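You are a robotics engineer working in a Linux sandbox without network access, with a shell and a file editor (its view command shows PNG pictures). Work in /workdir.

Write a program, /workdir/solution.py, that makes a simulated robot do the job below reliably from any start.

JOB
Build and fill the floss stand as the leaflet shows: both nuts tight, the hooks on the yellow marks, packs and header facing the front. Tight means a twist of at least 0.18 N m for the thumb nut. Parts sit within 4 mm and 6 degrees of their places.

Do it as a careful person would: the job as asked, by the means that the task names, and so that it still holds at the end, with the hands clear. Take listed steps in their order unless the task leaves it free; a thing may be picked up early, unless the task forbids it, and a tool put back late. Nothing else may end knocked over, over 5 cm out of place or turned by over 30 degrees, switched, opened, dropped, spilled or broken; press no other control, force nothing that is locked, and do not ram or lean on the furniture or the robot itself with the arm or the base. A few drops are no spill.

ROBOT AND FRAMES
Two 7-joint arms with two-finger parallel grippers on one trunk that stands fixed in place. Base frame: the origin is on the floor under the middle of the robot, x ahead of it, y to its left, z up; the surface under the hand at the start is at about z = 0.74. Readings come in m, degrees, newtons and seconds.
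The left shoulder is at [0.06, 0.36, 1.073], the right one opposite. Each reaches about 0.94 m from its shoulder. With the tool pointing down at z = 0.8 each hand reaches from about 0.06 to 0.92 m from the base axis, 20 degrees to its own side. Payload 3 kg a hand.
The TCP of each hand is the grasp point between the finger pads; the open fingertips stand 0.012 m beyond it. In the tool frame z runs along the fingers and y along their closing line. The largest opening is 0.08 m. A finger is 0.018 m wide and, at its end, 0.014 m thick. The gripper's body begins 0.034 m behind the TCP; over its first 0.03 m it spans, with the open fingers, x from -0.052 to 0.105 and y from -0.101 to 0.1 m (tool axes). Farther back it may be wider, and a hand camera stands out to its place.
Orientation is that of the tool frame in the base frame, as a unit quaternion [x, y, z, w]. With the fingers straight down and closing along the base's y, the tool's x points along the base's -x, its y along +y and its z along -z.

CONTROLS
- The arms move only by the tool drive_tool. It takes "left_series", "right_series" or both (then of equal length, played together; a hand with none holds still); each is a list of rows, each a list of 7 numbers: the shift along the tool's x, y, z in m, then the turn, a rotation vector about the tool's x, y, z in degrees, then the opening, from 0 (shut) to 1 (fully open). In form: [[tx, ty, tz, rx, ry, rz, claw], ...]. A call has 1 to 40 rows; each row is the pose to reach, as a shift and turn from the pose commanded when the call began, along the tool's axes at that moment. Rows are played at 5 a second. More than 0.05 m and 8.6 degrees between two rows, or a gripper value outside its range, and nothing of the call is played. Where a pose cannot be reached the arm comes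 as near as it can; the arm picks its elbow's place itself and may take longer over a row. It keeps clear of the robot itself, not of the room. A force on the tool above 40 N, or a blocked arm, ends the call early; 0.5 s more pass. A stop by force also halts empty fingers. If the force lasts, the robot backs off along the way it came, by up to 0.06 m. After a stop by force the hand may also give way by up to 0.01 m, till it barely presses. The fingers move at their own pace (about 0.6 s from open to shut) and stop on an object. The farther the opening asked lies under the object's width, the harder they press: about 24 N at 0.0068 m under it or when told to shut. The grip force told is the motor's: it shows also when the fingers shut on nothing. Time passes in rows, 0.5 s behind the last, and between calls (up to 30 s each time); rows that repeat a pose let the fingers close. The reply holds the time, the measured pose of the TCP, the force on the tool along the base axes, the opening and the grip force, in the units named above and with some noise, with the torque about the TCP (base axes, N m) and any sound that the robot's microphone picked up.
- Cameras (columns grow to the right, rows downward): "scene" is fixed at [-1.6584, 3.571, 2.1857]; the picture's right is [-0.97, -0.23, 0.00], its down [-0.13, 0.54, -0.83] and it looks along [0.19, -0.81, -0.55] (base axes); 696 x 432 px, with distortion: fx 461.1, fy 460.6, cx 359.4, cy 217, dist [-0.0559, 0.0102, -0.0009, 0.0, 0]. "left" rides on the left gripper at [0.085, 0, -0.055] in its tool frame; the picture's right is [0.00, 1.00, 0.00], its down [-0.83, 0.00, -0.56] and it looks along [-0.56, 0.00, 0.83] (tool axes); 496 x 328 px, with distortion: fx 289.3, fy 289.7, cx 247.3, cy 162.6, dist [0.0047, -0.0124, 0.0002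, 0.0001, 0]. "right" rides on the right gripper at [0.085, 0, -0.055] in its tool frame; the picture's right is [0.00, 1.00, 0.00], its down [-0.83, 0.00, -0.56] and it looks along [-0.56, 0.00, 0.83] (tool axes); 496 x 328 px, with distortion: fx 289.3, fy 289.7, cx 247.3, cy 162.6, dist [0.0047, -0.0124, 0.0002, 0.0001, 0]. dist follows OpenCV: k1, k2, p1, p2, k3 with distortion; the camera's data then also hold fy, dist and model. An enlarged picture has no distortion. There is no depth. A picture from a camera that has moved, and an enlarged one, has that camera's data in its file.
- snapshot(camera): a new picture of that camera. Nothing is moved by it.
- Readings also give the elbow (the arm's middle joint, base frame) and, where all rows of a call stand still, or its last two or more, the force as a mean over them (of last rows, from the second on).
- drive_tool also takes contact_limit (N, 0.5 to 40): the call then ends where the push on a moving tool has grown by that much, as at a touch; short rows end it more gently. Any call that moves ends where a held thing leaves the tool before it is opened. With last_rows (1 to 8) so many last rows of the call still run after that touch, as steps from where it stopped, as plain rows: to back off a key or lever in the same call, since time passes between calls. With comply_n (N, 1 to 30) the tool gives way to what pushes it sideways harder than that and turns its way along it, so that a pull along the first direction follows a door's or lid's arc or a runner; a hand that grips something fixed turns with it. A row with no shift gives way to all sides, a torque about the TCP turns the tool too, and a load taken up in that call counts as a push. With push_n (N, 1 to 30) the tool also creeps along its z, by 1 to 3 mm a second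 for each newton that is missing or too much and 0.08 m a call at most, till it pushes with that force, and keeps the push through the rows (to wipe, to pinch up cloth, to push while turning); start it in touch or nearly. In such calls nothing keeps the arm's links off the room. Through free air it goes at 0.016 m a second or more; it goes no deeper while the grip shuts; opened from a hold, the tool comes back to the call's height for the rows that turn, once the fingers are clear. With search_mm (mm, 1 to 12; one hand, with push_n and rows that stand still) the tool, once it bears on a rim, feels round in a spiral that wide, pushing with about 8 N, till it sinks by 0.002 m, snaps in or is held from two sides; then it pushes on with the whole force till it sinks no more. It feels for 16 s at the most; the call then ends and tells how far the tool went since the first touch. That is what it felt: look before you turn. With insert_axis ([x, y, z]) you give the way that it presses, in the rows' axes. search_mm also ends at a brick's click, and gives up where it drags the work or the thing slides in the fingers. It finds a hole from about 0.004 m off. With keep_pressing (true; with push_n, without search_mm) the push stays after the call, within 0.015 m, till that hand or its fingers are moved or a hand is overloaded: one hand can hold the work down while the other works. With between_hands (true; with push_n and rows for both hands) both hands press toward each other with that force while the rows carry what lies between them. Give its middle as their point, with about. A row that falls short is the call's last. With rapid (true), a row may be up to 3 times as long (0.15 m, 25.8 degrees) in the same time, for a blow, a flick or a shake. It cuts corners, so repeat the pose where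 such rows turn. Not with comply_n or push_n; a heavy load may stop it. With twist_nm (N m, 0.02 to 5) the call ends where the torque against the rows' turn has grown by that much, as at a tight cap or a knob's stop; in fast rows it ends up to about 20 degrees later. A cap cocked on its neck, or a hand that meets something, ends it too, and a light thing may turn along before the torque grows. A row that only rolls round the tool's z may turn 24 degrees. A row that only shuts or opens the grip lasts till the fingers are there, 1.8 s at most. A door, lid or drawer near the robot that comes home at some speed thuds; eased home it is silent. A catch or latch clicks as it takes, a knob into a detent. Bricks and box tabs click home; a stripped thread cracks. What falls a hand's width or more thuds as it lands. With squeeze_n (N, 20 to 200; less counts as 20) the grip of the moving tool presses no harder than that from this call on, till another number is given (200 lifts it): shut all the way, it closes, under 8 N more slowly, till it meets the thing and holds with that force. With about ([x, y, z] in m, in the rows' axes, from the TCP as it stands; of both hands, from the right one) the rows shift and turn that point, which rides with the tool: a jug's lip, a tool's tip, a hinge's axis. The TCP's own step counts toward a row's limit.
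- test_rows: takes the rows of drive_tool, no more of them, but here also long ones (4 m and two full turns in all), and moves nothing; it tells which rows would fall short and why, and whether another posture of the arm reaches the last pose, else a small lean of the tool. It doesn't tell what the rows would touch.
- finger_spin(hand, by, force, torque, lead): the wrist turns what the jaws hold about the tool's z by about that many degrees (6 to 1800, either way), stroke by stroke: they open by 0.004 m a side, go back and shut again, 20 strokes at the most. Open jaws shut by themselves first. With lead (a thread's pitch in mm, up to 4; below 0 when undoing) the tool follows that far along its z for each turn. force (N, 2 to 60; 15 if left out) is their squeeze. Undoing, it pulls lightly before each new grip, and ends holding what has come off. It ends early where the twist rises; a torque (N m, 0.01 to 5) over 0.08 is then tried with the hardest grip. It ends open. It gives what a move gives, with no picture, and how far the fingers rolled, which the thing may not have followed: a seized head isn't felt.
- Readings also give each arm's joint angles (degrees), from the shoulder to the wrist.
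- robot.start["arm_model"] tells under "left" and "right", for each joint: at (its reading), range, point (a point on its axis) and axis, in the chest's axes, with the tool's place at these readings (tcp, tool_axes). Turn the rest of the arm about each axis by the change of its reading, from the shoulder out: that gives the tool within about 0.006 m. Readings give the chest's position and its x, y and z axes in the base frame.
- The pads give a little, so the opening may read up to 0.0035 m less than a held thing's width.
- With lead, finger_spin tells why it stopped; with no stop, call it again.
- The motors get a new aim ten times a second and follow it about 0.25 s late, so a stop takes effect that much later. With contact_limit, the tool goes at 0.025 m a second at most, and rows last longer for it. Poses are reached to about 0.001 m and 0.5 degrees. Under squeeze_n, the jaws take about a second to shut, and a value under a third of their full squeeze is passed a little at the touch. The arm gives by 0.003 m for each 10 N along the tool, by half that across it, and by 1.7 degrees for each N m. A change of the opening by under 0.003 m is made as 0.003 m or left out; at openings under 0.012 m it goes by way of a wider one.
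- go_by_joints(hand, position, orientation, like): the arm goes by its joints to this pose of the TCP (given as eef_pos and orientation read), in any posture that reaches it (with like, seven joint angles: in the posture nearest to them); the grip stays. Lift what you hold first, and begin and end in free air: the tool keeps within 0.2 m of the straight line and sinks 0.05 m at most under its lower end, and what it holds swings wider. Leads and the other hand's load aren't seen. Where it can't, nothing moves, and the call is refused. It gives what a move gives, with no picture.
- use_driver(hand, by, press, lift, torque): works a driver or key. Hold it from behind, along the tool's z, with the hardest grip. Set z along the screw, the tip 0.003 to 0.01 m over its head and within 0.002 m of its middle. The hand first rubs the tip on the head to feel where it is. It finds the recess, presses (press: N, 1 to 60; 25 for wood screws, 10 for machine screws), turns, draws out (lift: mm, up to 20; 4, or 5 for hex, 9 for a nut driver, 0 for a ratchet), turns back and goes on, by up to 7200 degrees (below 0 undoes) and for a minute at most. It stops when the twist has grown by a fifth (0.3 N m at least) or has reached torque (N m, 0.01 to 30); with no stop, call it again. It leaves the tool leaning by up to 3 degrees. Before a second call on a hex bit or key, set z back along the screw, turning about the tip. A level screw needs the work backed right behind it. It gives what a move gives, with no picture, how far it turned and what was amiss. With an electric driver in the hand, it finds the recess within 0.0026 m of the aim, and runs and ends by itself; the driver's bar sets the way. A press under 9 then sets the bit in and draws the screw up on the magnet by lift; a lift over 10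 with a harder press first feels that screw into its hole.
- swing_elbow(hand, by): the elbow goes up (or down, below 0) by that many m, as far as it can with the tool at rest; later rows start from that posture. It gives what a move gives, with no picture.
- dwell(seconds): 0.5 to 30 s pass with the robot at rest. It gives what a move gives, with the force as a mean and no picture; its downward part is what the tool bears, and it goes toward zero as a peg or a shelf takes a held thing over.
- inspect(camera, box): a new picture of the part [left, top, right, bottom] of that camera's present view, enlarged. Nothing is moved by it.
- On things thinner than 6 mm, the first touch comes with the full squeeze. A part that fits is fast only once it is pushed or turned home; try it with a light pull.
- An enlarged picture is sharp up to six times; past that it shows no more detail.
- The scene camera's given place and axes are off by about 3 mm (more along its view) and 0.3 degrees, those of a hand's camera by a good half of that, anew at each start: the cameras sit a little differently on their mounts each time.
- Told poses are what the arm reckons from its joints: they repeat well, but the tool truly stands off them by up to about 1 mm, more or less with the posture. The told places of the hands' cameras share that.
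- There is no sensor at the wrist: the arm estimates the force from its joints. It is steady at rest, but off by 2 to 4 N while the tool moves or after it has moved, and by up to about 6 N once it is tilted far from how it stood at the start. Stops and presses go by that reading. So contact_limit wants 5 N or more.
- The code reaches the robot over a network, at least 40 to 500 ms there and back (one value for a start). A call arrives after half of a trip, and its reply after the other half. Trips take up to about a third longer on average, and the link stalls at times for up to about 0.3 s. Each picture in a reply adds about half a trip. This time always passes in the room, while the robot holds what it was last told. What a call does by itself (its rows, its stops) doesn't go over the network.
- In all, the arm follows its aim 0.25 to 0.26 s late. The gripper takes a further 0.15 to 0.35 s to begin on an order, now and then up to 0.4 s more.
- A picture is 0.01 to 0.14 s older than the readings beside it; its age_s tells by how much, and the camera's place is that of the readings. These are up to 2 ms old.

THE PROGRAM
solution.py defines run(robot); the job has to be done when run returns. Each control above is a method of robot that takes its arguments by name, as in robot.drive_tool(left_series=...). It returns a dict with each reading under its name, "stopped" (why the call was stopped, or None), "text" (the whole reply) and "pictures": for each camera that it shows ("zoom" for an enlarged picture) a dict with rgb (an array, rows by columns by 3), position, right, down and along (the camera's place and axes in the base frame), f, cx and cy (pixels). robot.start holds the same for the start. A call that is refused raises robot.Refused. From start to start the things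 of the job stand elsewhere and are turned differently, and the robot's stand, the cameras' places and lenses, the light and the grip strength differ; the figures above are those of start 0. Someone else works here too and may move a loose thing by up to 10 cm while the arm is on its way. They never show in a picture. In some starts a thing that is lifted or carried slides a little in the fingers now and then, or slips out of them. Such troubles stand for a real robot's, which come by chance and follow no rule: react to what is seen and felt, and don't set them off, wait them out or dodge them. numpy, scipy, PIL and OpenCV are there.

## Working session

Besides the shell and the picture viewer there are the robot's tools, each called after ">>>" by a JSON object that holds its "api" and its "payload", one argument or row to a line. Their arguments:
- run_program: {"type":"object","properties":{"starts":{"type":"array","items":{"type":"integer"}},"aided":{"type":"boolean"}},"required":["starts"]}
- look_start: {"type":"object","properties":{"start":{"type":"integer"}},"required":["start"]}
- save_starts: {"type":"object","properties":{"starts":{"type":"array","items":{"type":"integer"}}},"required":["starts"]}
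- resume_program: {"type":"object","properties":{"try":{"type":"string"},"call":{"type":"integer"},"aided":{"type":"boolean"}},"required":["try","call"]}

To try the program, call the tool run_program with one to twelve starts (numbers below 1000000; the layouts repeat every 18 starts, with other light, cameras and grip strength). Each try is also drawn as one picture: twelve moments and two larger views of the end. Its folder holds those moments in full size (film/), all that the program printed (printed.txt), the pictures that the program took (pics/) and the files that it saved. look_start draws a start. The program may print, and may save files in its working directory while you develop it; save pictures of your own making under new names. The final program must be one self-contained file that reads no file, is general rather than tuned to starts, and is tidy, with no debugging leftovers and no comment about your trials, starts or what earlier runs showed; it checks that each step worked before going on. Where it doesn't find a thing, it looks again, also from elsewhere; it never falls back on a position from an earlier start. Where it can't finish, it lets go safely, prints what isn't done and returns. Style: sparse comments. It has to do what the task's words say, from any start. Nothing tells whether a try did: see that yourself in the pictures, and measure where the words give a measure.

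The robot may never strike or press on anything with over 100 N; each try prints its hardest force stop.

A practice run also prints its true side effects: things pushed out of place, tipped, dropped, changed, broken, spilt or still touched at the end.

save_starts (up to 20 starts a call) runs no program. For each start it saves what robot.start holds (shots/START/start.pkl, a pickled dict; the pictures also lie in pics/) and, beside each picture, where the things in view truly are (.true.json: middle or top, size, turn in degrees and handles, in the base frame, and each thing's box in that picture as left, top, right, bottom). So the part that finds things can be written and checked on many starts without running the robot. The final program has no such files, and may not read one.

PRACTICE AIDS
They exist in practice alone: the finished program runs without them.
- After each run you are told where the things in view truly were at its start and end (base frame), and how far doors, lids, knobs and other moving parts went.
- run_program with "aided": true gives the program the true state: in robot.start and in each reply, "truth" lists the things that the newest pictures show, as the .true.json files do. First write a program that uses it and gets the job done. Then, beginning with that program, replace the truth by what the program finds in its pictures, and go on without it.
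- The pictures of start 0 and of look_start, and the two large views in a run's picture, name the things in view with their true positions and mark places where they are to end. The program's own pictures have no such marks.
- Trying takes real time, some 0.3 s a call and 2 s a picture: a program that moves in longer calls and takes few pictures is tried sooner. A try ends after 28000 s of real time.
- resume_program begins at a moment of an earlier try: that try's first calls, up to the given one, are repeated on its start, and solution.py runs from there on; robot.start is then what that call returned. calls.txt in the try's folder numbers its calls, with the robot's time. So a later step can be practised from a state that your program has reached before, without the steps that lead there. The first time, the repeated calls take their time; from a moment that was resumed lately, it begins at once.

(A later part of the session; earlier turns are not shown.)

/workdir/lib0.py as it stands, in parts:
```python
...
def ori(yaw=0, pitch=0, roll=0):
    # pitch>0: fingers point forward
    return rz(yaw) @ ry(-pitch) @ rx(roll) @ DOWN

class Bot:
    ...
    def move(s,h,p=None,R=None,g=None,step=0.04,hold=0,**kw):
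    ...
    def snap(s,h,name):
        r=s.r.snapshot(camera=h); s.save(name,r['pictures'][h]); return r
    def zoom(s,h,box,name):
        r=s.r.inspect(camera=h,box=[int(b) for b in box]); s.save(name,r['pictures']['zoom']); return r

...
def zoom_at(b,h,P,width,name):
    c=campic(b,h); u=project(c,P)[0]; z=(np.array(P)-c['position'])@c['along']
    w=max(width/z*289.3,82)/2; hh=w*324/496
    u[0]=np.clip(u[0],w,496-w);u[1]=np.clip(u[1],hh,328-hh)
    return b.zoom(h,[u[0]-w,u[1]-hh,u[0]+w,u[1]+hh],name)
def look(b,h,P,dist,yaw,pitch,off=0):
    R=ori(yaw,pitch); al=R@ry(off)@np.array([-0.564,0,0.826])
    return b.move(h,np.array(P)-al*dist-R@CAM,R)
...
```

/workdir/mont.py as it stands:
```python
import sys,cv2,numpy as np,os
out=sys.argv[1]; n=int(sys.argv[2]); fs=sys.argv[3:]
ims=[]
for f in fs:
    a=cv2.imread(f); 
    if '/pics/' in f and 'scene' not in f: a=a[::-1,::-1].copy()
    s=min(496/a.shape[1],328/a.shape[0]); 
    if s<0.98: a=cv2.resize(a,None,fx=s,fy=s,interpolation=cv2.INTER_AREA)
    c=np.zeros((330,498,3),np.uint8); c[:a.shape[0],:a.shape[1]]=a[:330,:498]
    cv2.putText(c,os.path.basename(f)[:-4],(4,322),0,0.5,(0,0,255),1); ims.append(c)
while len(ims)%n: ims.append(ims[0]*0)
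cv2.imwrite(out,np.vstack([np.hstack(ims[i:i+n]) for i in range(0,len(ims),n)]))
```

>>> {"api": "run_program", "payload": {
  "starts": [1],
  "aided": true
}}

```text
start 1: the program ran to its end; ended at 40 s after 44 calls; force stops 0; side effects: none; picture: runs/004_start1/film.png
truly, at the start (base frame, m): stand post middle [0.833, 0.29, 0.831], turned -78.0 degrees; stand post middle [0.847, 0.225, 0.831], turned -78.0 degrees; cross bar middle [0.582, -0.051, 0.759], turned -88.0 degrees; display hook middle [0.648, 0.394, 0.78], turned -88.0 degrees; display hook middle [0.65, 0.332, 0.78], turned -88.0 degrees; display hook middle [0.653, 0.27, 0.78], turned -88.0 degrees; mint floss pack middle [0.724, -0.321, 0.8], turned -87.0 degrees; waxed floss pack middle [0.729, -0.401, 0.8], turned -87.0 degrees; berry floss pack middle [0.72, -0.241, 0.8], turned -87.0 degrees; header card middle [0.867, -0.192, 0.784], turned -83.0 degrees; thumb nut middle [0.938, 0.316, 0.748], turned -64.0 degrees; thumb nut middle [0.823, 0.41, 0.748], turned -91.0 degrees; hook holder middle [0.677, 0.333, 0.76], turned -88.0 degrees; pack holder middle [0.732, -0.321, 0.75], turned -87.0 degrees; post block middle [0.84, 0.257, 0.758], turned -78.0 degrees; stand base middle [0.725, 0.0, 0.764], turned -90.0 degrees
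truly, at the end (base frame, m): stand post middle [0.833, 0.29, 0.831], turned -78.0 degrees; stand post middle [0.847, 0.225, 0.831], turned -78.0 degrees; cross bar middle [0.582, -0.051, 0.759], turned -88.0 degrees; display hook middle [0.648, 0.394, 0.78], turned -88.0 degrees; display hook middle [0.65, 0.332, 0.78], turned -88.0 degrees; display hook middle [0.653, 0.27, 0.78], turned -88.0 degrees; mint floss pack middle [0.724, -0.321, 0.8], turned -87.0 degrees; waxed floss pack middle [0.729, -0.401, 0.8], turned -87.0 degrees; berry floss pack middle [0.72, -0.241, 0.8], turned -87.0 degrees; header card middle [0.867, -0.192, 0.784], turned -83.0 degrees; thumb nut middle [0.938, 0.316, 0.748], turned -64.0 degrees; thumb nut middle [0.823, 0.41, 0.748], turned -91.0 degrees; hook holder middle [0.677, 0.333, 0.76], turned -88.0 degrees; post block middle [0.84, 0.257, 0.758], turned -78.0 degrees; pack holder middle [0.732, -0.321, 0.75], turned -87.0 degrees; stand base middle [0.725, 0.0, 0.764], turned -90.0 degrees
left move [0.5  0.4  1.05] err [-0.5  0.1 -0.5] F [-0.1, -1.6, 1.2] w 0.08 j [-2.8, -17.0, -2.4, 140.4, -0.7, 56.4, -4.8]
right move [ 0.8 -0.1  1.1] err [ 0.2 -0.9  0.4] F [-1.9, -1.0, -1.6] w 0.08 j [16.0, 30.8, 6.3, 78.2, -15.8, 48.8, 28.9]
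{'name': 'leaflet', 'centre': [1.068, -0.102, 0.873], 'size': [0.42, 0.193, 0.265], 'yaw': -95.0, 'tilt': 0, 'foot_top_z': [0.74, 1.005]}
right move [ 0.6196 -0.321   0.9232] err [ 1.   0.7 -0.1] F [-0.7, -1.1, -1.4] w 0.08 j [-0.9, 10.0, 4.1, 138.2, -8.5, 11.6, 11.1]
right move [ 0.6851 -0.3673  0.918 ] err [1.3 0.4 0.5] F [-0.7, 0.3, 0.2] w 0.08 j [-20.0, 22.8, 18.9, 115.0, 1.5, 37.4, -54.1]
right move [ 0.55 -0.2   1.  ] err [ 0.1  0.5 -0.3] F [-0.1, -1.0, -0.5] w 0.08 j [-2.4, -0.5, 20.6, 130.4, -0.2, 50.0, 18.6]
right move [ 0.5542 -0.121   0.8692] err [ 0.6 -0.5  1.1] F [-0.2, -0.5, 0.4] w 0.08 j [5.0, 19.3, 20.3, 127.4, -11.9, 35.0, 34.0]
right move [ 0.5661 -0.1347  0.8627] err [ 0.7 -0.3  0.2] F [-1.0, 0.1, 1.2] w 0.08 j [-17.6, 23.7, 38.5, 131.0, -15.8, 24.6, -38.2]
right move [ 0.7667 -0.125   0.8936] err [-0.2 -0.4  0.4] F [-0.2, -0.3, 1.8] w 0.08 j [10.2, 63.1, 15.8, 44.4, -9.2, 87.7, 20.8]
right move [ 0.5  -0.4   1.05] err [1.3 0.3 0. ] F [-0.8, -1.4, 0.9] w 0.08 j [-14.7, -16.9, 9.3, 140.0, 3.0, 56.5, -7.7]
left move [0.6202 0.394  0.8902] err [0.2 0.3 0. ] F [-0.1, -0.2, 1.6] w 0.08 j [-2.0, 17.4, -1.5, 124.7, 0.7, 38.0, -4.1]
left move [0.6369 0.4568 0.874 ] err [-0.   0.7  0.1] F [0.8, -0.3, 1.0] w 0.08 j [-32.3, 24.7, 19.5, 118.5, 18.3, 41.0, -108.6]
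left move [0.6  0.4  1.05] err [-0.5  0.4 -0.5] F [0.0, -0.3, 1.5] w 0.08 j [-16.4, 0.1, 12.1, 121.7, 0.0, 58.2, -4.1]
left move [0.7245 0.29   0.9759] err [0.3 0.1 0.1] F [-1.2, -0.2, 0.3] w 0.08 j [-6.6, 20.6, 13.5, 110.5, -11.1, 35.0, 13.9]
left move [0.767  0.41   0.8995] err [0.3 0.8 0.6] F [0.5, 1.4, 1.4] w 0.08 j [-12.7, 39.5, 10.7, 87.1, -8.3, 54.3, 0.8]
```

```bash
cd /workdir; d=runs/004_start1; python mont.py v/a.png 3 $d/L??.png; python mont.py v/b.png 4 $d/pack*.png $d/bar*.png $d/sock*.png;  python mont.py v/c.png 4 $d/hook*.png $d/post*.png $d/nut*.png
```

```text
(no output)
```

View /workdir/v/a.png

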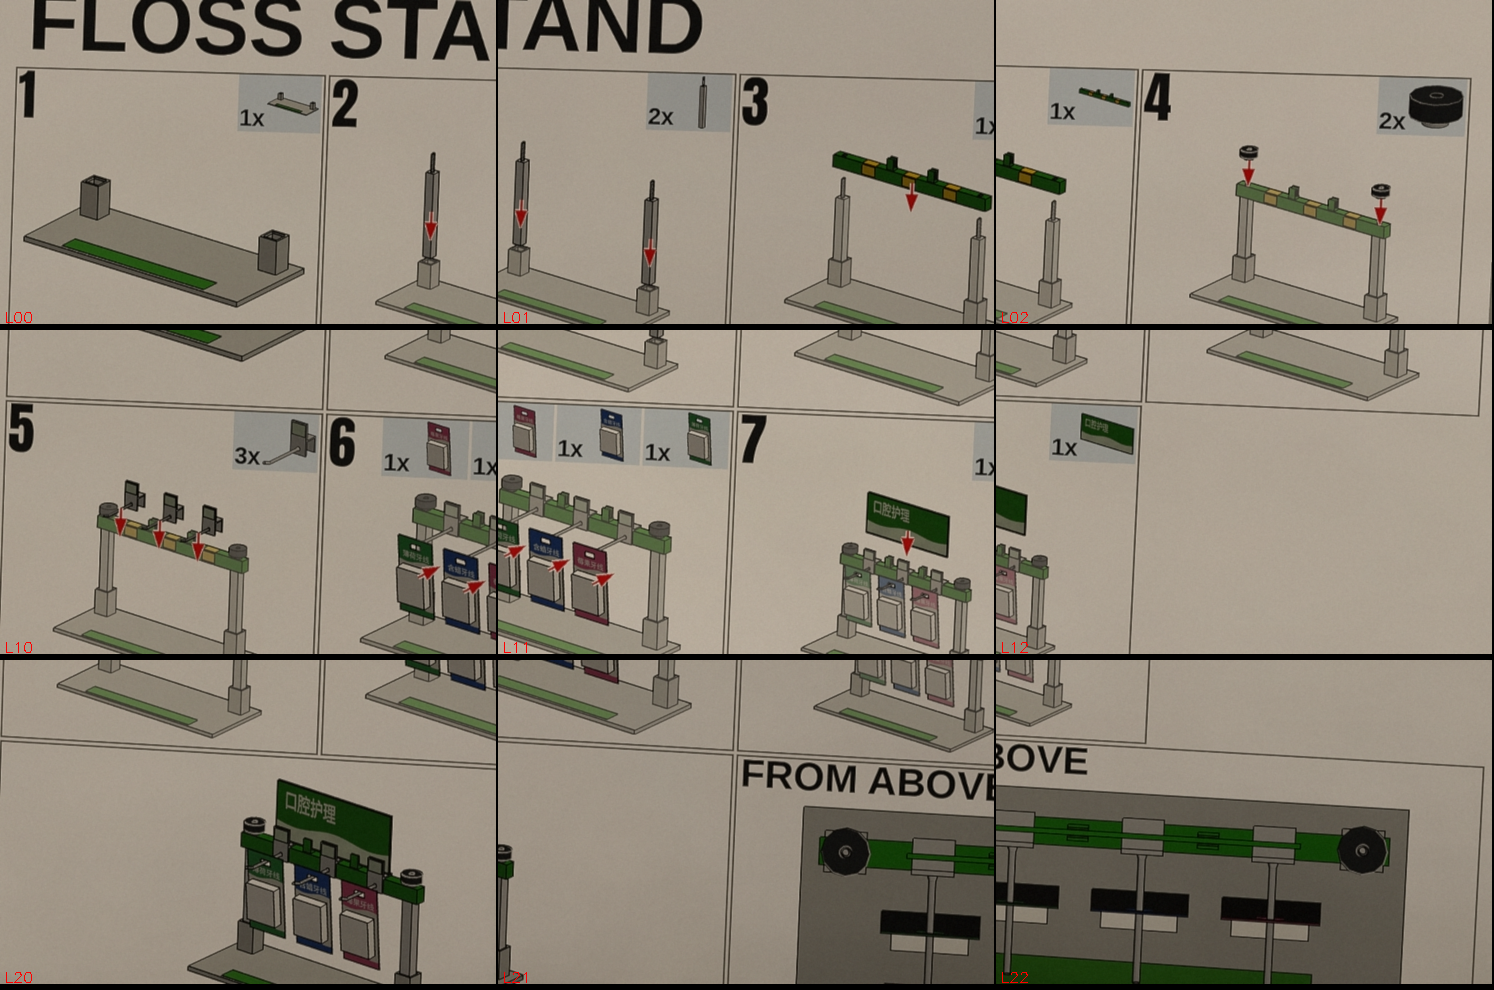

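View /workdir/v/b.png

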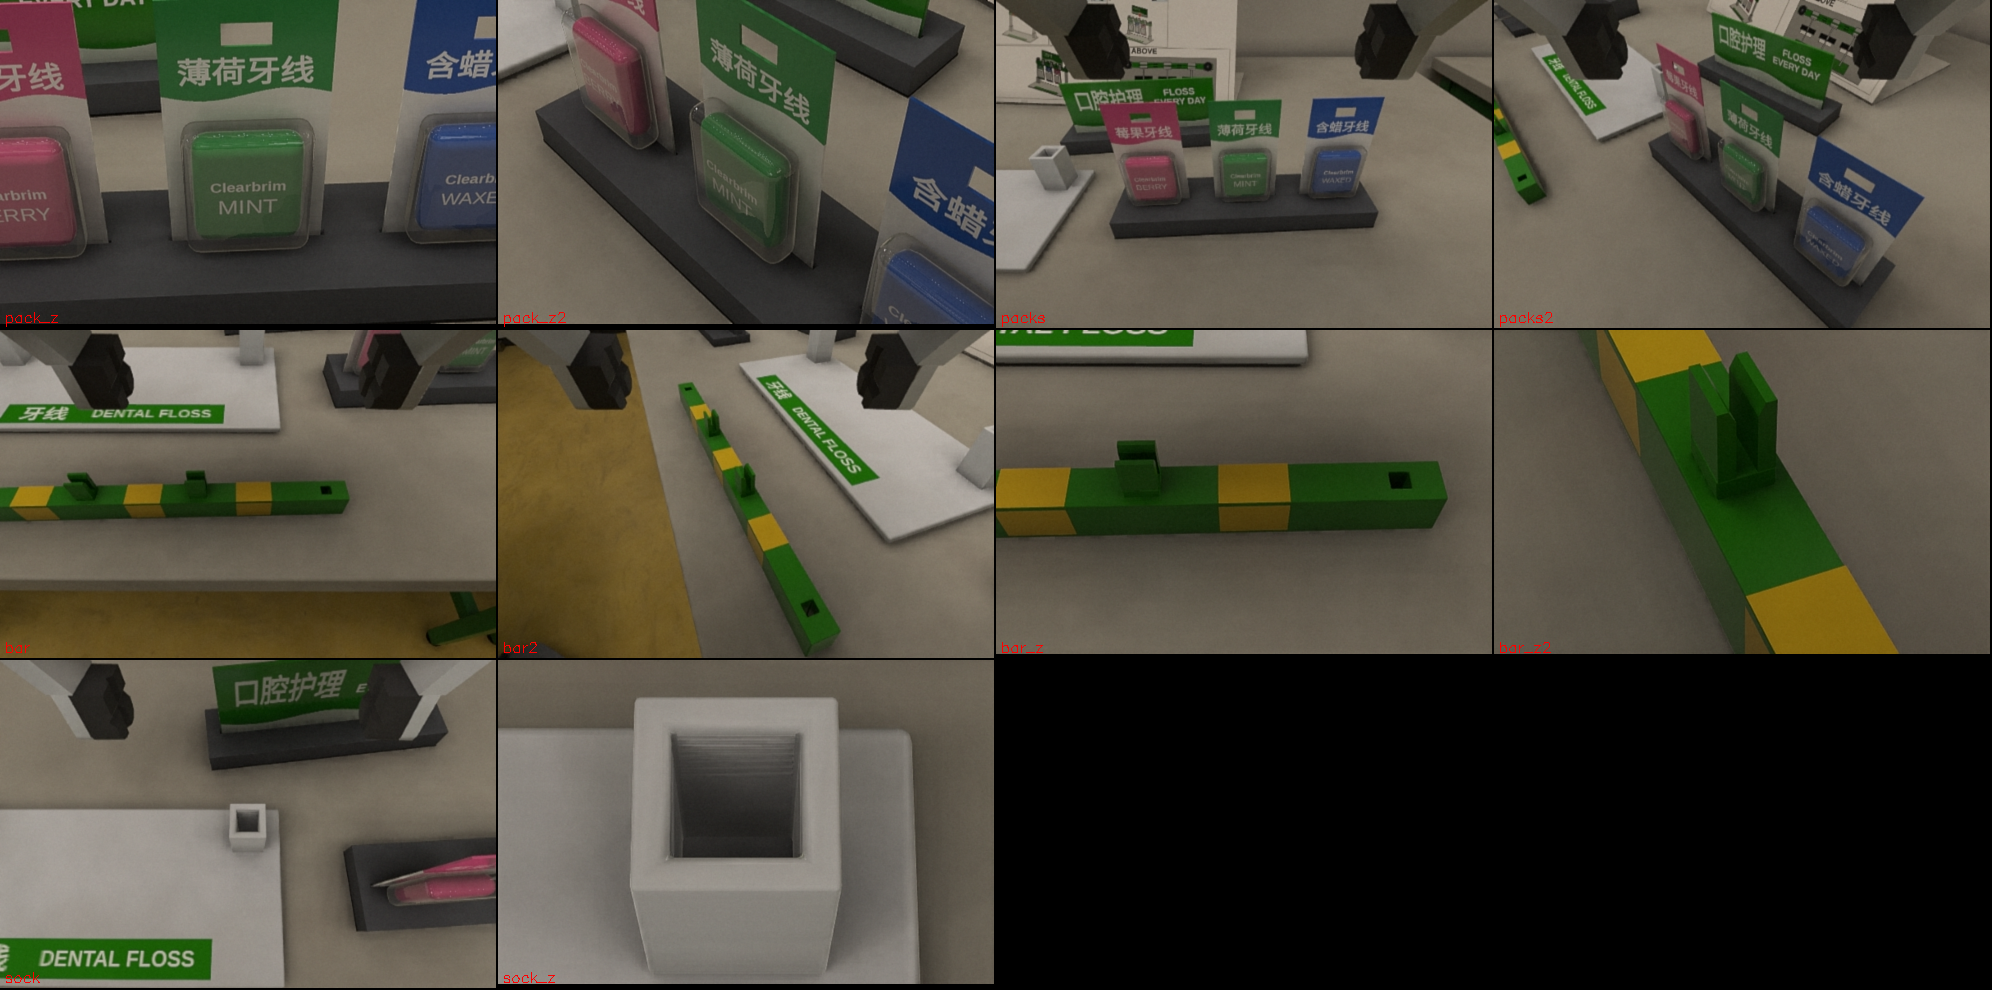

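View /workdir/v/c.png

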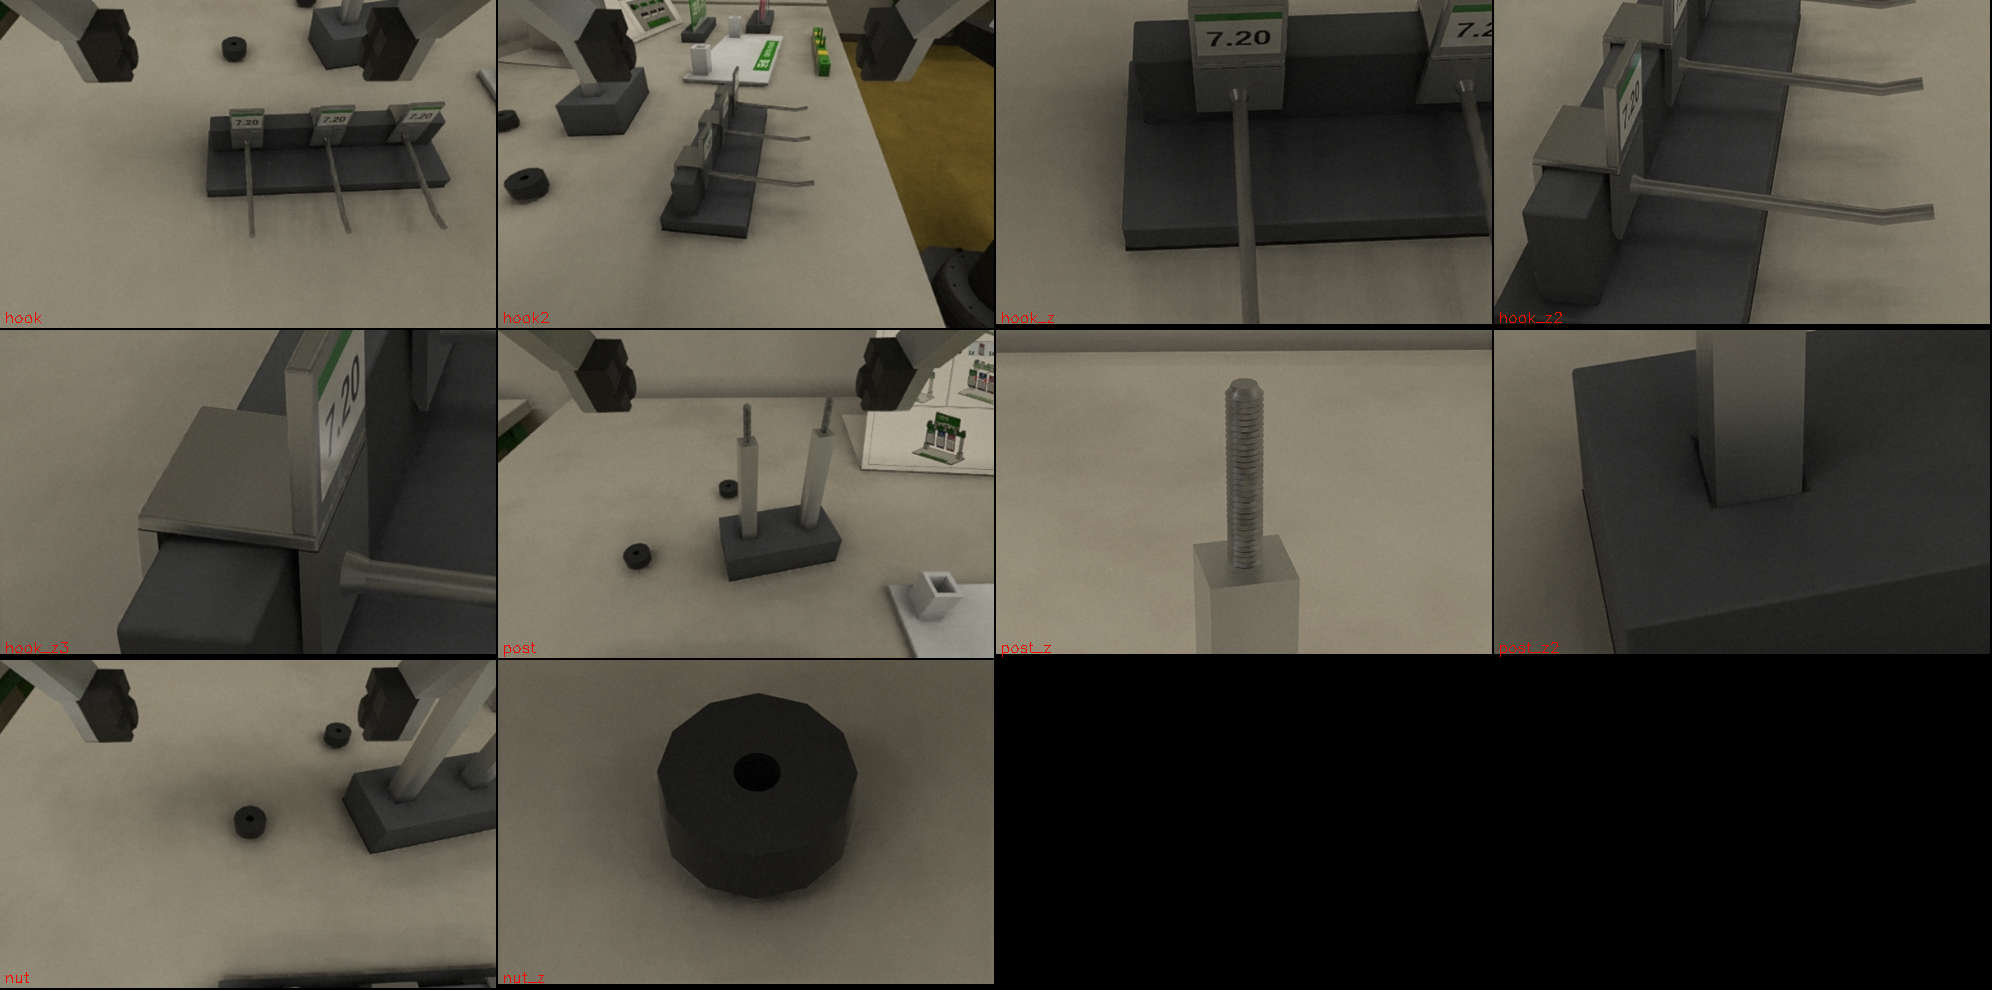

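```bash
cd /workdir; cat > body.py <<'EOF'
def run(robot):
    b=Bot(robot)
    P=np.array([0.6,-0.12,0.98])
    r=b.move('right',P,ori(0,0))
    h='left'
    Q=P+[0,0,0.05]
    look(b,h,Q,0.38,-90,55); b.snap(h,'g_side'); zoom_at(b,h,P+[0,0,0.02],0.14,'g_side_z')
    b.move('right',P,ori(90,0))
    b.snap(h,'g_front'); zoom_at(b,h,P+[0,0,0.03],0.24,'g_front_z')
    b.move('right',g=0.3,hold=4)
    zoom_at(b,h,P+[0,0,0.03],0.24,'g_front_z3')
    b.move('right',g=0.0,hold=4)
    zoom_at(b,h,P+[0,0,0.03],0.24,'g_front_z0');zoom_at(b,h,P+[0,0,0.01],0.11,'g_front_z00')
    b.snap('right','own0'); b.zoom('right',[160,215,336,328],'own0z')
    b.move('right',P,ori(-45,0),g=1)
    b.snap(h,'g_45')
    b.move('right',P,ori(-90,0),g=1)
    b.snap(h,'g_back'); zoom_at(b,h,P+[0,0,0.03],0.24,'g_back_z')
    print(b.last['text'])
EOF
cat lib0.py body.py > solution.py
```

```text
(no output)
```

>>> {"api": "run_program", "payload": {
  "starts": [1],
  "aided": true
}}

```text
start 1: the program ran to its end; ended at 22 s after 19 calls; force stops 0; side effects: none; picture: runs/005_start1/film.png
truly, at the start (base frame, m): stand post middle [0.833, 0.29, 0.831], turned -78.0 degrees; stand post middle [0.847, 0.225, 0.831], turned -78.0 degrees; cross bar middle [0.582, -0.051, 0.759], turned -88.0 degrees; display hook middle [0.648, 0.394, 0.78], turned -88.0 degrees; display hook middle [0.65, 0.332, 0.78], turned -88.0 degrees; display hook middle [0.653, 0.27, 0.78], turned -88.0 degrees; mint floss pack middle [0.724, -0.321, 0.8], turned -87.0 degrees; waxed floss pack middle [0.729, -0.401, 0.8], turned -87.0 degrees; berry floss pack middle [0.72, -0.241, 0.8], turned -87.0 degrees; header card middle [0.867, -0.192, 0.784], turned -83.0 degrees; thumb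 nut middle [0.938, 0.316, 0.748], turned -64.0 degrees; thumb nut middle [0.823, 0.41, 0.748], turned -91.0 degrees; hook holder middle [0.677, 0.333, 0.76], turned -88.0 degrees; pack holder middle [0.732, -0.321, 0.75], turned -87.0 degrees; post block middle [0.84, 0.257, 0.758], turned -78.0 degrees; stand base middle [0.725, 0.0, 0.764], turned -90.0 degrees
truly, at the end (base frame, m): stand post middle [0.833, 0.29, 0.831], turned -78.0 degrees; stand post middle [0.847, 0.225, 0.831], turned -78.0 degrees; cross bar middle [0.582, -0.051, 0.759], turned -88.0 degrees; mint floss pack middle [0.724, -0.321, 0.8], turned -87.0 degrees; waxed floss pack middle [0.729, -0.401, 0.8], turned -87.0 degrees; berry floss pack middle [0.72, -0.241, 0.8], turned -87.0 degrees; header card middle [0.867, -0.192, 0.784], turned -83.0 degrees; stand base middle [0.725, 0.0, 0.764], turned -90.0 degrees; pack holder middle [0.732, -0.321, 0.75], turned -87.0 degrees; header holder middle [0.867, -0.192, 0.75], turned -83.0 degrees; hook holder middle [0.677, 0.333, 0.76], turned -88.0 degrees; post block middle [0.84, 0.257, 0.758], turned -78.0 degrees
right move [ 0.6  -0.12  0.98] err [ 0.  -1.4  0.7] F [-0.2, -0.1, 0.4] w 0.08 j [13.3, 13.1, 11.0, 115.6, -3.2, 51.6, 26.0]
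left move [0.6    0.1662 1.0726] err [0.5 0.1 0. ] F [1.0, -2.5, 1.7] w 0.08 j [5.7, 4.1, 0.3, 121.7, 63.1, 65.9, -118.2]
right move [ 0.6  -0.12  0.98] err [0.3 0.4 0.2] F [-1.0, -0.4, 0.5] w 0.08 j [4.9, 13.9, 20.0, 115.4, -6.1, 51.7, -61.9]
right move [ 0.6  -0.12  0.98] err [0.3 0.4 0.1] F [-0.9, -0.5, 0.4] w 0.0239 j [4.9, 13.9, 20.0, 115.4, -6.1, 51.7, -61.9]
right move [ 0.6  -0.12  0.98] err [0.3 0.4 0.1] F [-0.9, -0.4, 0.5] w 0.0 j [4.9, 13.9, 20.0, 115.4, -6.1, 51.7, -61.9]
right move [ 0.6  -0.12  0.98] err [0.5 0.  0.1] F [-0.4, 0.5, 0.7] w 0.0797 j [18.1, 13.1, 6.1, 115.5, -1.9, 51.4, 70.3]
right move [ 0.6  -0.12  0.98] err [0.7 0.5 0.3] F [-0.4, -0.5, 1.1] w 0.0797 j [22.4, 13.1, 1.7, 115.4, -0.7, 51.6, 114.5]
time_s: 21.4
left_eef_pos: [0.6006, 0.1665, 1.0725]
left_orientation: [0.626, 0.628, -0.325, 0.328]
left_ft_force: [0.8, -2.7, 1.3]
left_ft_torque: [0.21, 0.19, 0.07]
left_width: 0.08
left_finger_force: 0.1
left_joint angles: [5.7, 4.0, 0.3, 121.7, 63.1, 65.9, -118.0]
left_elbow: [0.1641, 0.3489, 1.3818]
right_eef_pos: [0.6007, -0.1195, 0.9803]
right_orientation: [0.707, 0.707, -0.001, 0.001]
right_ft_force: [-0.4, -0.5, 1.1]
right_ft_torque: [-0.05, -0.08, -0.05]
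right_width: 0.0797
right_finger_force: 0.0
right_joint angles: [22.4, 13.1, 1.7, 115.4, -0.7, 51.6, 114.5]
right_elbow: [0.2001, -0.3001, 1.3619]
right joints allow a turn about the tool's z of: [0.0, -330.0]
chest position: [0.0, 0.0, 1.0731]
chest axes: [[1.0, 0.0, 0.0], [0.0, 1.0, 0.0], [0.0, 0.0, 1.0]]
```

```bash
cd /workdir; d=$(ls -d runs/* | tail -1); python mont.py v/a.png 4 $d/g_*.png $d/own*.png
```

```text
(no output)
```

View /workdir/v/a.png

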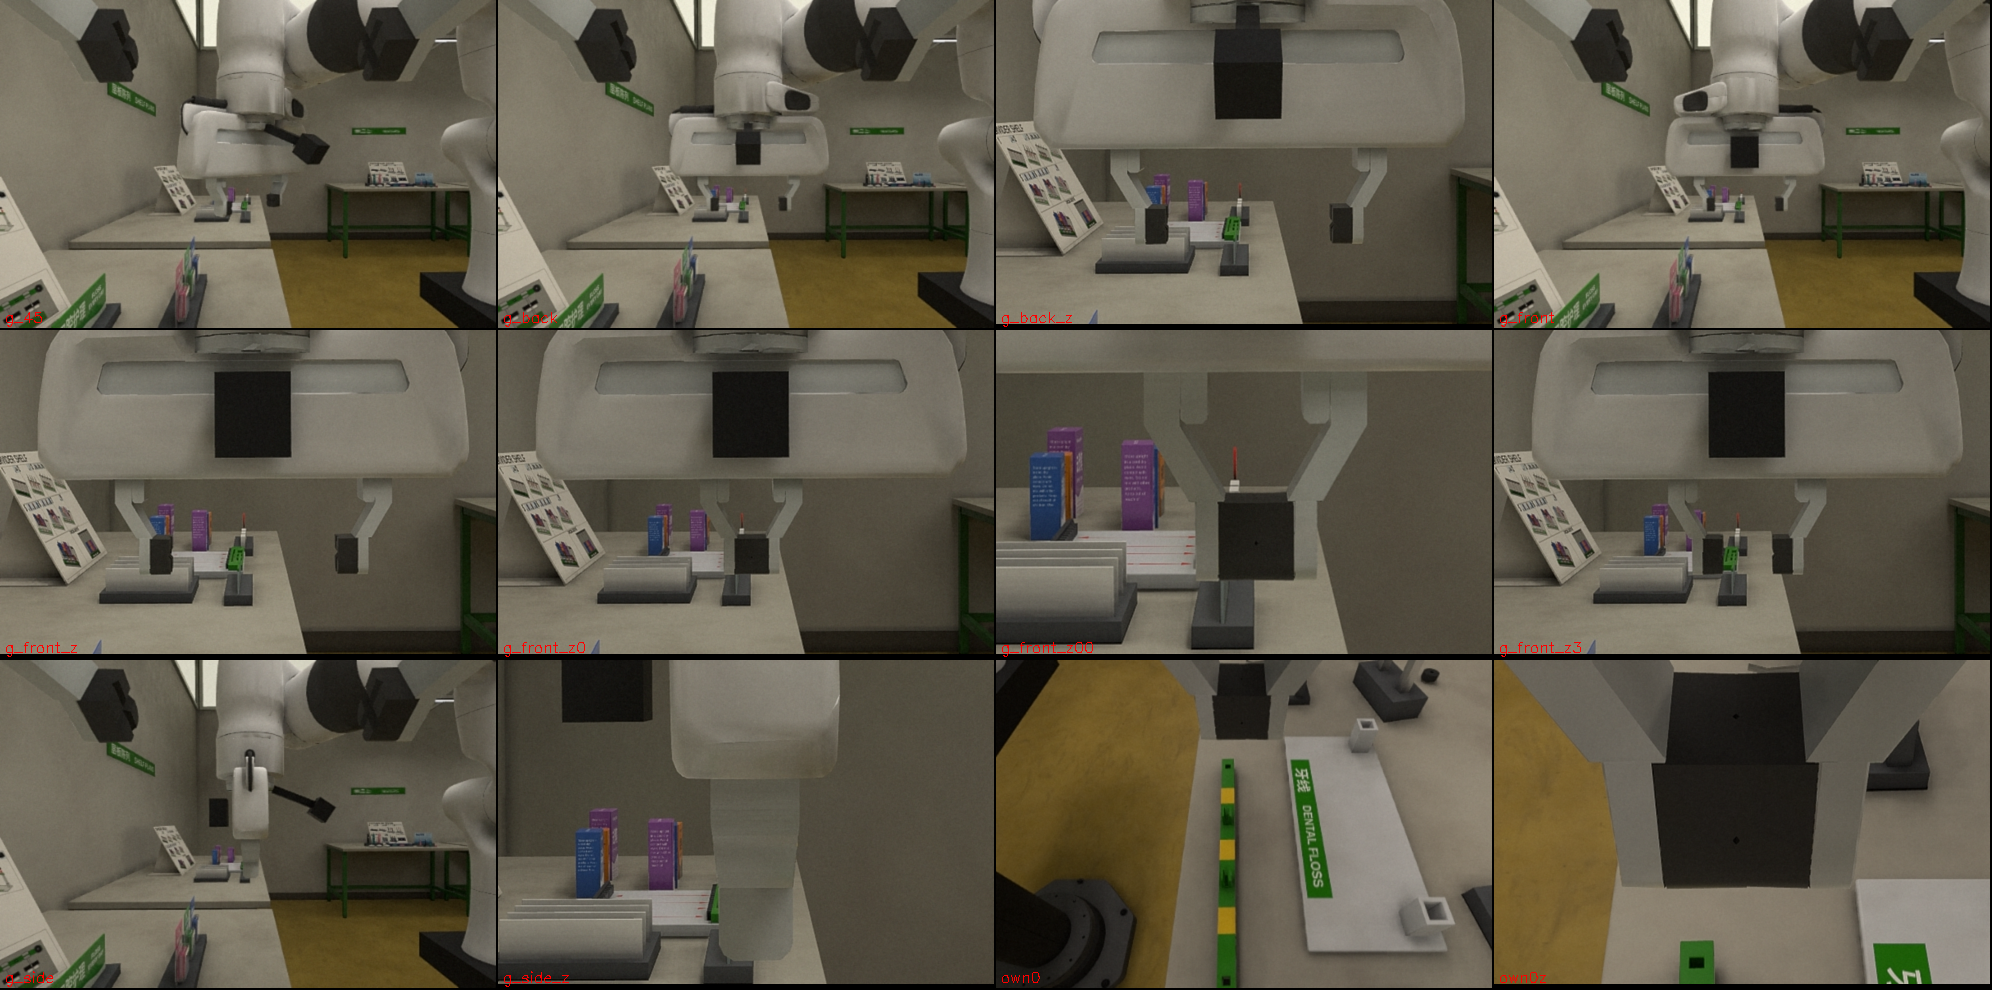

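```bash
cd /workdir
python -c "
import pickle,numpy as np
from scipy.spatial.transform import Rotation as Rot
np.set_printoptions(precision=4,suppress=True,linewidth=200)
for s in range(18):
    d=pickle.load(open(f'shots/{s}/start.pkl','rb'))
    for h in ('left',):
        p=d['pictures'][h];R=Rot.from_quat(d[h+'_orientation']).as_matrix()
        print(s,h,R.T@(p['position']-d[h+'_eef_pos']),R.T@p['along'],R.T@p['right'],p['f'],p['fy'],p['cx'],p['cy'],p['dist'], d[h+'_orientation'], d[h+'_width'])
d=pickle.load(open(f'shots/2/start.pkl','rb'));print(d['text'])
"
cat > kin.py <<'EOF'
import pickle,numpy as np
from scipy.spatial.transform import Rotation as Rot
from scipy.optimize import least_squares
from lib0 import ori,rz,ry,rx
M=pickle.load(open('shots/0/start.pkl','rb'))['arm_model']
def fk(h,q):
    m=M[h];R=np.eye(3);t=np.zeros(3)
    for a,p,q0,qi in zip(m['axis'],m['point'],m['at'],q):
        a=np.array(a);a/=np.linalg.norm(a);Ri=Rot.from_rotvec(a*np.radians(qi-q0)).as_matrix()
        ti=np.array(p)-Ri@p; t=t+R@ti;R=R@Ri
    return R@m['tcp']+t+[0,0,1.073], R@np.array(m['tool_axes']).T
def wrist(h,p,R):
    S=np.array([0.06,0.36 if h=='left' else -0.36,1.073]);d=np.array(p)-0.207*R[:,2]-S
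    al=d@R[:,2];return np.hypot(al,np.sqrt(d@d-al*al)-0.088)
def ik(h,p,R,q0=None):
    m=M[h];q0=np.array(m['at']) if q0 is None else q0;rg=np.array(m['range'])
    def f(q):
        a,B=fk(h,q);return np.r_[(a-p)*1000,Rot.from_matrix(B@R.T).as_rotvec(degrees=True)*3,(q-q0)*0.002]
    r=least_squares(f,np.clip(q0,rg[:,0]+1,rg[:,1]-1),bounds=(rg[:,0],rg[:,1]));return r.x,np.linalg.norm(r.fun[:6])
if __name__=='__main__':
    print(fk('left',[21.6, 60.5, 4.7, 28.5, -12.3, 72.9, 25.3]), wrist('left',[.85,.05,1.08],ori(0,20)))
    print(wrist('right',[.7667,-.125,.8936],ori(0,-15)))
    for n,h,p,R in [('postR','left',[.77,-.125,.93],ori(0,32)),('postfar','left',[.92,.235,.93],ori(-23,32)),('nutL','left',[.77,.125,.94],ori()),('bar','right',[.77,0,.93],ori(90,0)),('bar15','right',[.77,0,.93],ori(90,15)),('barL','left',[.77,0,.93],ori(-90,15)),('hookR','left',[.76,-.066,.94],ori(-90,20)),('packL','right',[.69,.046,.91],ori(90,0)),('packL2','right',[.74,.046,.91],ori(90,15)),('head','right',[.77,0,1.0],ori(90,15)),('headfar','right',[.86,-.3,.82],ori(90,0))]:
        q,e=ik(h,np.array(p),R);print(n,round(wrist(h,p,R),3),q.round(0),round(e,1))
EOF
python kin.py
```

```text
0 left [ 0.0847  0.0009 -0.0537] [-0.5623  0.0014  0.8269] [ 0.0005  1.     -0.0013] 289.3 289.7 247.3 162.6 [ 0.0047 -0.0124  0.0002  0.0001  0.    ] [0.0, 1.0, 0.0, 0.001] 0.08
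1 left [ 0.0847 -0.001  -0.0534] [-0.5622 -0.0005  0.827 ] [0.0007 1.     0.0012] 289.3 289.7 247.3 162.6 [ 0.0047 -0.0124  0.0002  0.0001  0.    ] [0.001, 1.0, 0.0, 0.0] 0.08
2 left [ 0.0852  0.0007 -0.0539] [-0.5623 -0.0011  0.8269] [-0.0003  1.      0.0011] 289.3 289.7 247.3 162.6 [ 0.0047 -0.0124  0.0002  0.0001  0.    ] [0.0, 1.0, 0.001, 0.001] 0.0799
3 left [ 0.084  -0.0003 -0.0534] [-0.5625  0.0002  0.8268] [-0.0005  1.     -0.0005] 289.3 289.7 247.3 162.6 [ 0.0047 -0.0124  0.0002  0.0001  0.    ] [0.0, 1.0, 0.0, 0.001] 0.08
4 left [ 0.0844 -0.0006 -0.0534] [-0.562   0.0012  0.827 ] [ 0.0017  1.     -0.0002] 289.3 289.7 247.3 162.6 [ 0.0047 -0.0124  0.0002  0.0001  0.    ] [0.0, 1.0, 0.0, 0.001] 0.0799
5 left [ 0.0846  0.0009 -0.0539] [-0.563  -0.0014  0.8265] [-0.0019  1.      0.0005] 289.3 289.7 247.3 162.6 [ 0.0047 -0.0124  0.0002  0.0001  0.    ] [0.0, 1.0, 0.0, 0.0] 0.08
6 left [ 0.0841  0.     -0.0536] [-0.5628 -0.0002  0.8265] [-0.0006  1.     -0.0002] 289.3 289.7 247.3 162.6 [ 0.0047 -0.0124  0.0002  0.0001  0.    ] [0.001, 1.0, 0.0, 0.0] 0.08
7 left [ 0.0855 -0.0006 -0.0535] [-0.5618 -0.0014  0.8272] [-0.0018  1.      0.0006] 289.3 289.7 247.3 162.6 [ 0.0047 -0.0124  0.0002  0.0001  0.    ] [0.0, 1.0, 0.0, 0.0] 0.08
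8 left [ 0.085  -0.0005 -0.0537] [-0.5641 -0.0015  0.8258] [-0.0007  1.      0.0014] 289.3 289.7 247.3 162.6 [ 0.0047 -0.0124  0.0002  0.0001  0.    ] [-0.001, 1.0, 0.0, -0.001] 0.0801
9 left [ 0.0861 -0.0003 -0.0536] [-0.561  -0.0008  0.8278] [0.0009 1.     0.0015] 289.3 289.7 247.3 162.6 [ 0.0047 -0.0124  0.0002  0.0001  0.    ] [0.0, 1.0, 0.0, 0.0] 0.08
10 left [ 0.0846  0.0011 -0.0533] [-0.5627 -0.0002  0.8267] [0.0009 1.     0.0007] 289.3 289.7 247.3 162.6 [ 0.0047 -0.0124  0.0002  0.0001  0.    ] [0.001, 1.0, 0.0, 0.0] 0.08
11 left [ 0.0844  0.0004 -0.0538] [-0.5624  0.002   0.8269] [ 0.      1.     -0.0023] 289.3 289.7 247.3 162.6 [ 0.0047 -0.0124  0.0002  0.0001  0.    ] [0.0, 1.0, 0.0, 0.0] 0.08
12 left [ 0.0857 -0.0001 -0.0539] [-0.5641  0.0004  0.8257] [ 0.0003  1.     -0.0003] 289.3 289.7 247.3 162.6 [ 0.0047 -0.0124  0.0002  0.0001  0.    ] [0.001, 1.0, 0.0, 0.0] 0.0799
13 left [ 0.0859 -0.0004 -0.0536] [-0.5608 -0.001   0.8279] [-0.0006  1.      0.0007] 289.3 289.7 247.3 162.6 [ 0.0047 -0.0124  0.0002  0.0001  0.    ] [0.003, 1.0, 0.001, 0.0] 0.0801
14 left [ 0.0853 -0.001  -0.0536] [-0.5607 -0.0007  0.8279] [-0.0012  1.      0.0001] 289.3 289.7 247.3 162.6 [ 0.0047 -0.0124  0.0002  0.0001  0.    ] [0.001, 1.0, 0.001, 0.001] 0.08
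15 left [ 0.0844  0.0002 -0.0537] [-0.5626  0.0016  0.8268] [ 0.001   1.     -0.0012] 289.3 289.7 247.3 162.6 [ 0.0047 -0.0124  0.0002  0.0001  0.    ] [0.0, 1.0, 0.0, -0.001] 0.08
16 left [ 0.0842  0.0005 -0.0533] [-0.5627  0.      0.8267] [-0.0007  1.     -0.0006] 289.3 289.7 247.3 162.6 [ 0.0047 -0.0124  0.0002  0.0001  0.    ] [0.0, 1.0, 0.0, 0.0] 0.0799
17 left [ 0.0849  0.0011 -0.0536] [-0.5614  0.0006  0.8276] [0.001  1.     0.0001] 289.3 289.7 247.3 162.6 [ 0.0047 -0.0124  0.0002  0.0001  0.    ] [0.001, 1.0, 0.0, 0.0] 0.0802
time_s: 0.0
left_eef_pos: [0.4547, 0.7309, 1.0057]
left_orientation: [0.0, 1.0, 0.001, 0.001]
left_ft_force: [0.0, 0.0, 0.0]
left_ft_torque: [0.0, 0.0, 0.0]
left_width: 0.0799
left_finger_force: 0.1
left_joint angles: [-45.9, 3.1, 2.7, 124.9, -0.2, 51.8, -43.1]
left_elbow: [0.1318, 0.4289, 1.3839]
right_eef_pos: [0.6065, -0.2276, 1.0036]
right_orientation: [0.001, 1.0, 0.0, 0.0]
right_ft_force: [0.0, 0.0, 0.0]
right_ft_torque: [0.0, 0.0, 0.0]
right_width: 0.0799
right_finger_force: 0.0
right_joint angles: [9.1, 6.7, 4.6, 120.5, -0.7, 52.8, 14.2]
right_elbow: [0.1761, -0.3349, 1.3772]
chest position: [0.0001, -0.0, 1.0729]
chest axes: [[1.0, -0.0004, 0.0], [0.0004, 1.0, 0.0], [0.0, 0.0, 1.0]]
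(array([0.84854161, 0.05099794, 1.07910882]), array([[-0.94029576, -0.00458731,  0.3403306 ],
       [-0.00529683,  0.99998545, -0.00115408],
       [-0.34032017, -0.00288734, -0.94030631]])) 0.7209202818760084
0.7117553707877178
postR 0.692 [ 43.  58. -11.  58. -16.  39.  49.] 0.0
postfar 0.688 [  1.  58.  11.  61.   1.  31. -19.] 0.0
nutL 0.664 [17. 44.  3. 72. -2. 64. 19.] 0.0
bar 0.711 [ 22.  61.  11.  44. -10.  75. -60.] 0.0
bar15 0.687 [ 12.  54.  21.  61.  -4.  60. -65.] 0.0
barL 0.687 [ 12.  54.  21.  61.  -3.  60. -65.] 0.0
hookR 0.7 [ 16.  58.  22.  54.  -1.  60. -63.] 0.0
packL 0.663 [ 22.  48.  16.  72. -13.  62. -51.] 0.0
packL2 0.679 [ 15.  54.  22.  65.  -5.  56. -61.] 0.0
head 0.696 [ 13.  51.  20.  56.  -2.  68. -64.] 0.0
headfar 0.716 [  1.  73.   8.  38.  -8.  69. -83.] 0.0
```

```bash
cd /workdir; cat > body.py <<'EOF'
def run(robot):
    b=Bot(robot)
    T={}
    for t in robot.start['truth']: T.setdefault(t['name'],[]).append(t)
    h='right'
    b.move('left',[0.5,0.45,1.05],ori(0,0))
    b.zoom(h,[0,100,496,328],'fing_r')
    b.zoom(h,[70,225,190,328],'fing_r0');b.zoom(h,[310,225,430,328],'fing_r1')
    b.zoom('left',[70,225,190,328],'fing_l0');b.zoom('left',[310,225,430,328],'fing_l1')
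    S=np.array([0.77,-0.125,0.78])
    B=np.array(T['cross bar'][0]['centre']); P=np.array(T['berry floss pack'][0]['centre']); H=np.array(T['header card'][0]['centre'])
    for i,(y,p) in enumerate([(0,0),(80,10),(-40,10),(40,20)]):
        look(b,h,S,0.26,y,p); zoom_at(b,h,S,0.08,f'sock{i}')
    Q=np.array([0.725,0,0.75])
    look(b,h,Q,0.42,0,0); zoom_at(b,h,Q,0.4,f'base0')
    look(b,h,Q,0.42,70,0); zoom_at(b,h,Q,0.4,f'base1')
    for i,(y,p) in enumerate([(0,20),(88,0),(50,20)]):
        look(b,h,B,0.26,y,p); zoom_at(b,h,B+[0,-0.033,0],0.08,f'clip{i}'); zoom_at(b,h,B+[0,-0.11,0],0.1,f'barend{i}'); zoom_at(b,h,B,0.34,f'bar{i}')
    for i,(y,p) in enumerate([(0,25),(80,15),(-45,15)]):
        look(b,h,P,0.28,y,p); zoom_at(b,h,P+[0,0,0.03],0.1,f'ptop{i}'); zoom_at(b,h,P,0.2,f'pack{i}'); zoom_at(b,h,P+[0,-0.08,0],0.32,f'phold{i}')
    for i,(y,p) in enumerate([(0,5),(70,5)]):
        look(b,h,H,0.28,y,p); zoom_at(b,h,H,0.26,f'head{i}'); zoom_at(b,h,H+[0,-0.08,0],0.13,f'headend{i}')
    b.move(h,[0.5,-0.4,1.05],ori(0,0))
    h='left'
    K=np.array(T['display hook'][0]['centre']); O=np.array(T['stand post'][0]['centre']); N=np.array(T['thumb nut'][1]['centre'])
    for i,(y,p) in enumerate([(0,20),(-88,35),(-130,10),(50,10)]):
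        look(b,h,K,0.26,y,p); zoom_at(b,h,K,0.13,f'hook{i}');zoom_at(b,h,K+[0.035,0,0],0.07,f'saddle{i}'); zoom_at(b,h,K+[0.02,-0.06,0],0.28,f'hhold{i}')
    b.move(h,[0.6,0.4,1.05],ori(0,0))
    for i,(y,p) in enumerate([(0,15),(-70,15)]):
        look(b,h,O,0.3,y,p); zoom_at(b,h,O+[0,0,0.06],0.09,f'stud{i}'); zoom_at(b,h,O+[0,0,-0.01],0.3,f'post{i}')
    for i,(y,p) in enumerate([(0,10),(-70,30)]):
        look(b,h,N,0.28,y,p); zoom_at(b,h,N,0.06,f'nut{i}')
EOF
cat lib0.py body.py > solution.py
```

```text
(no output)
```

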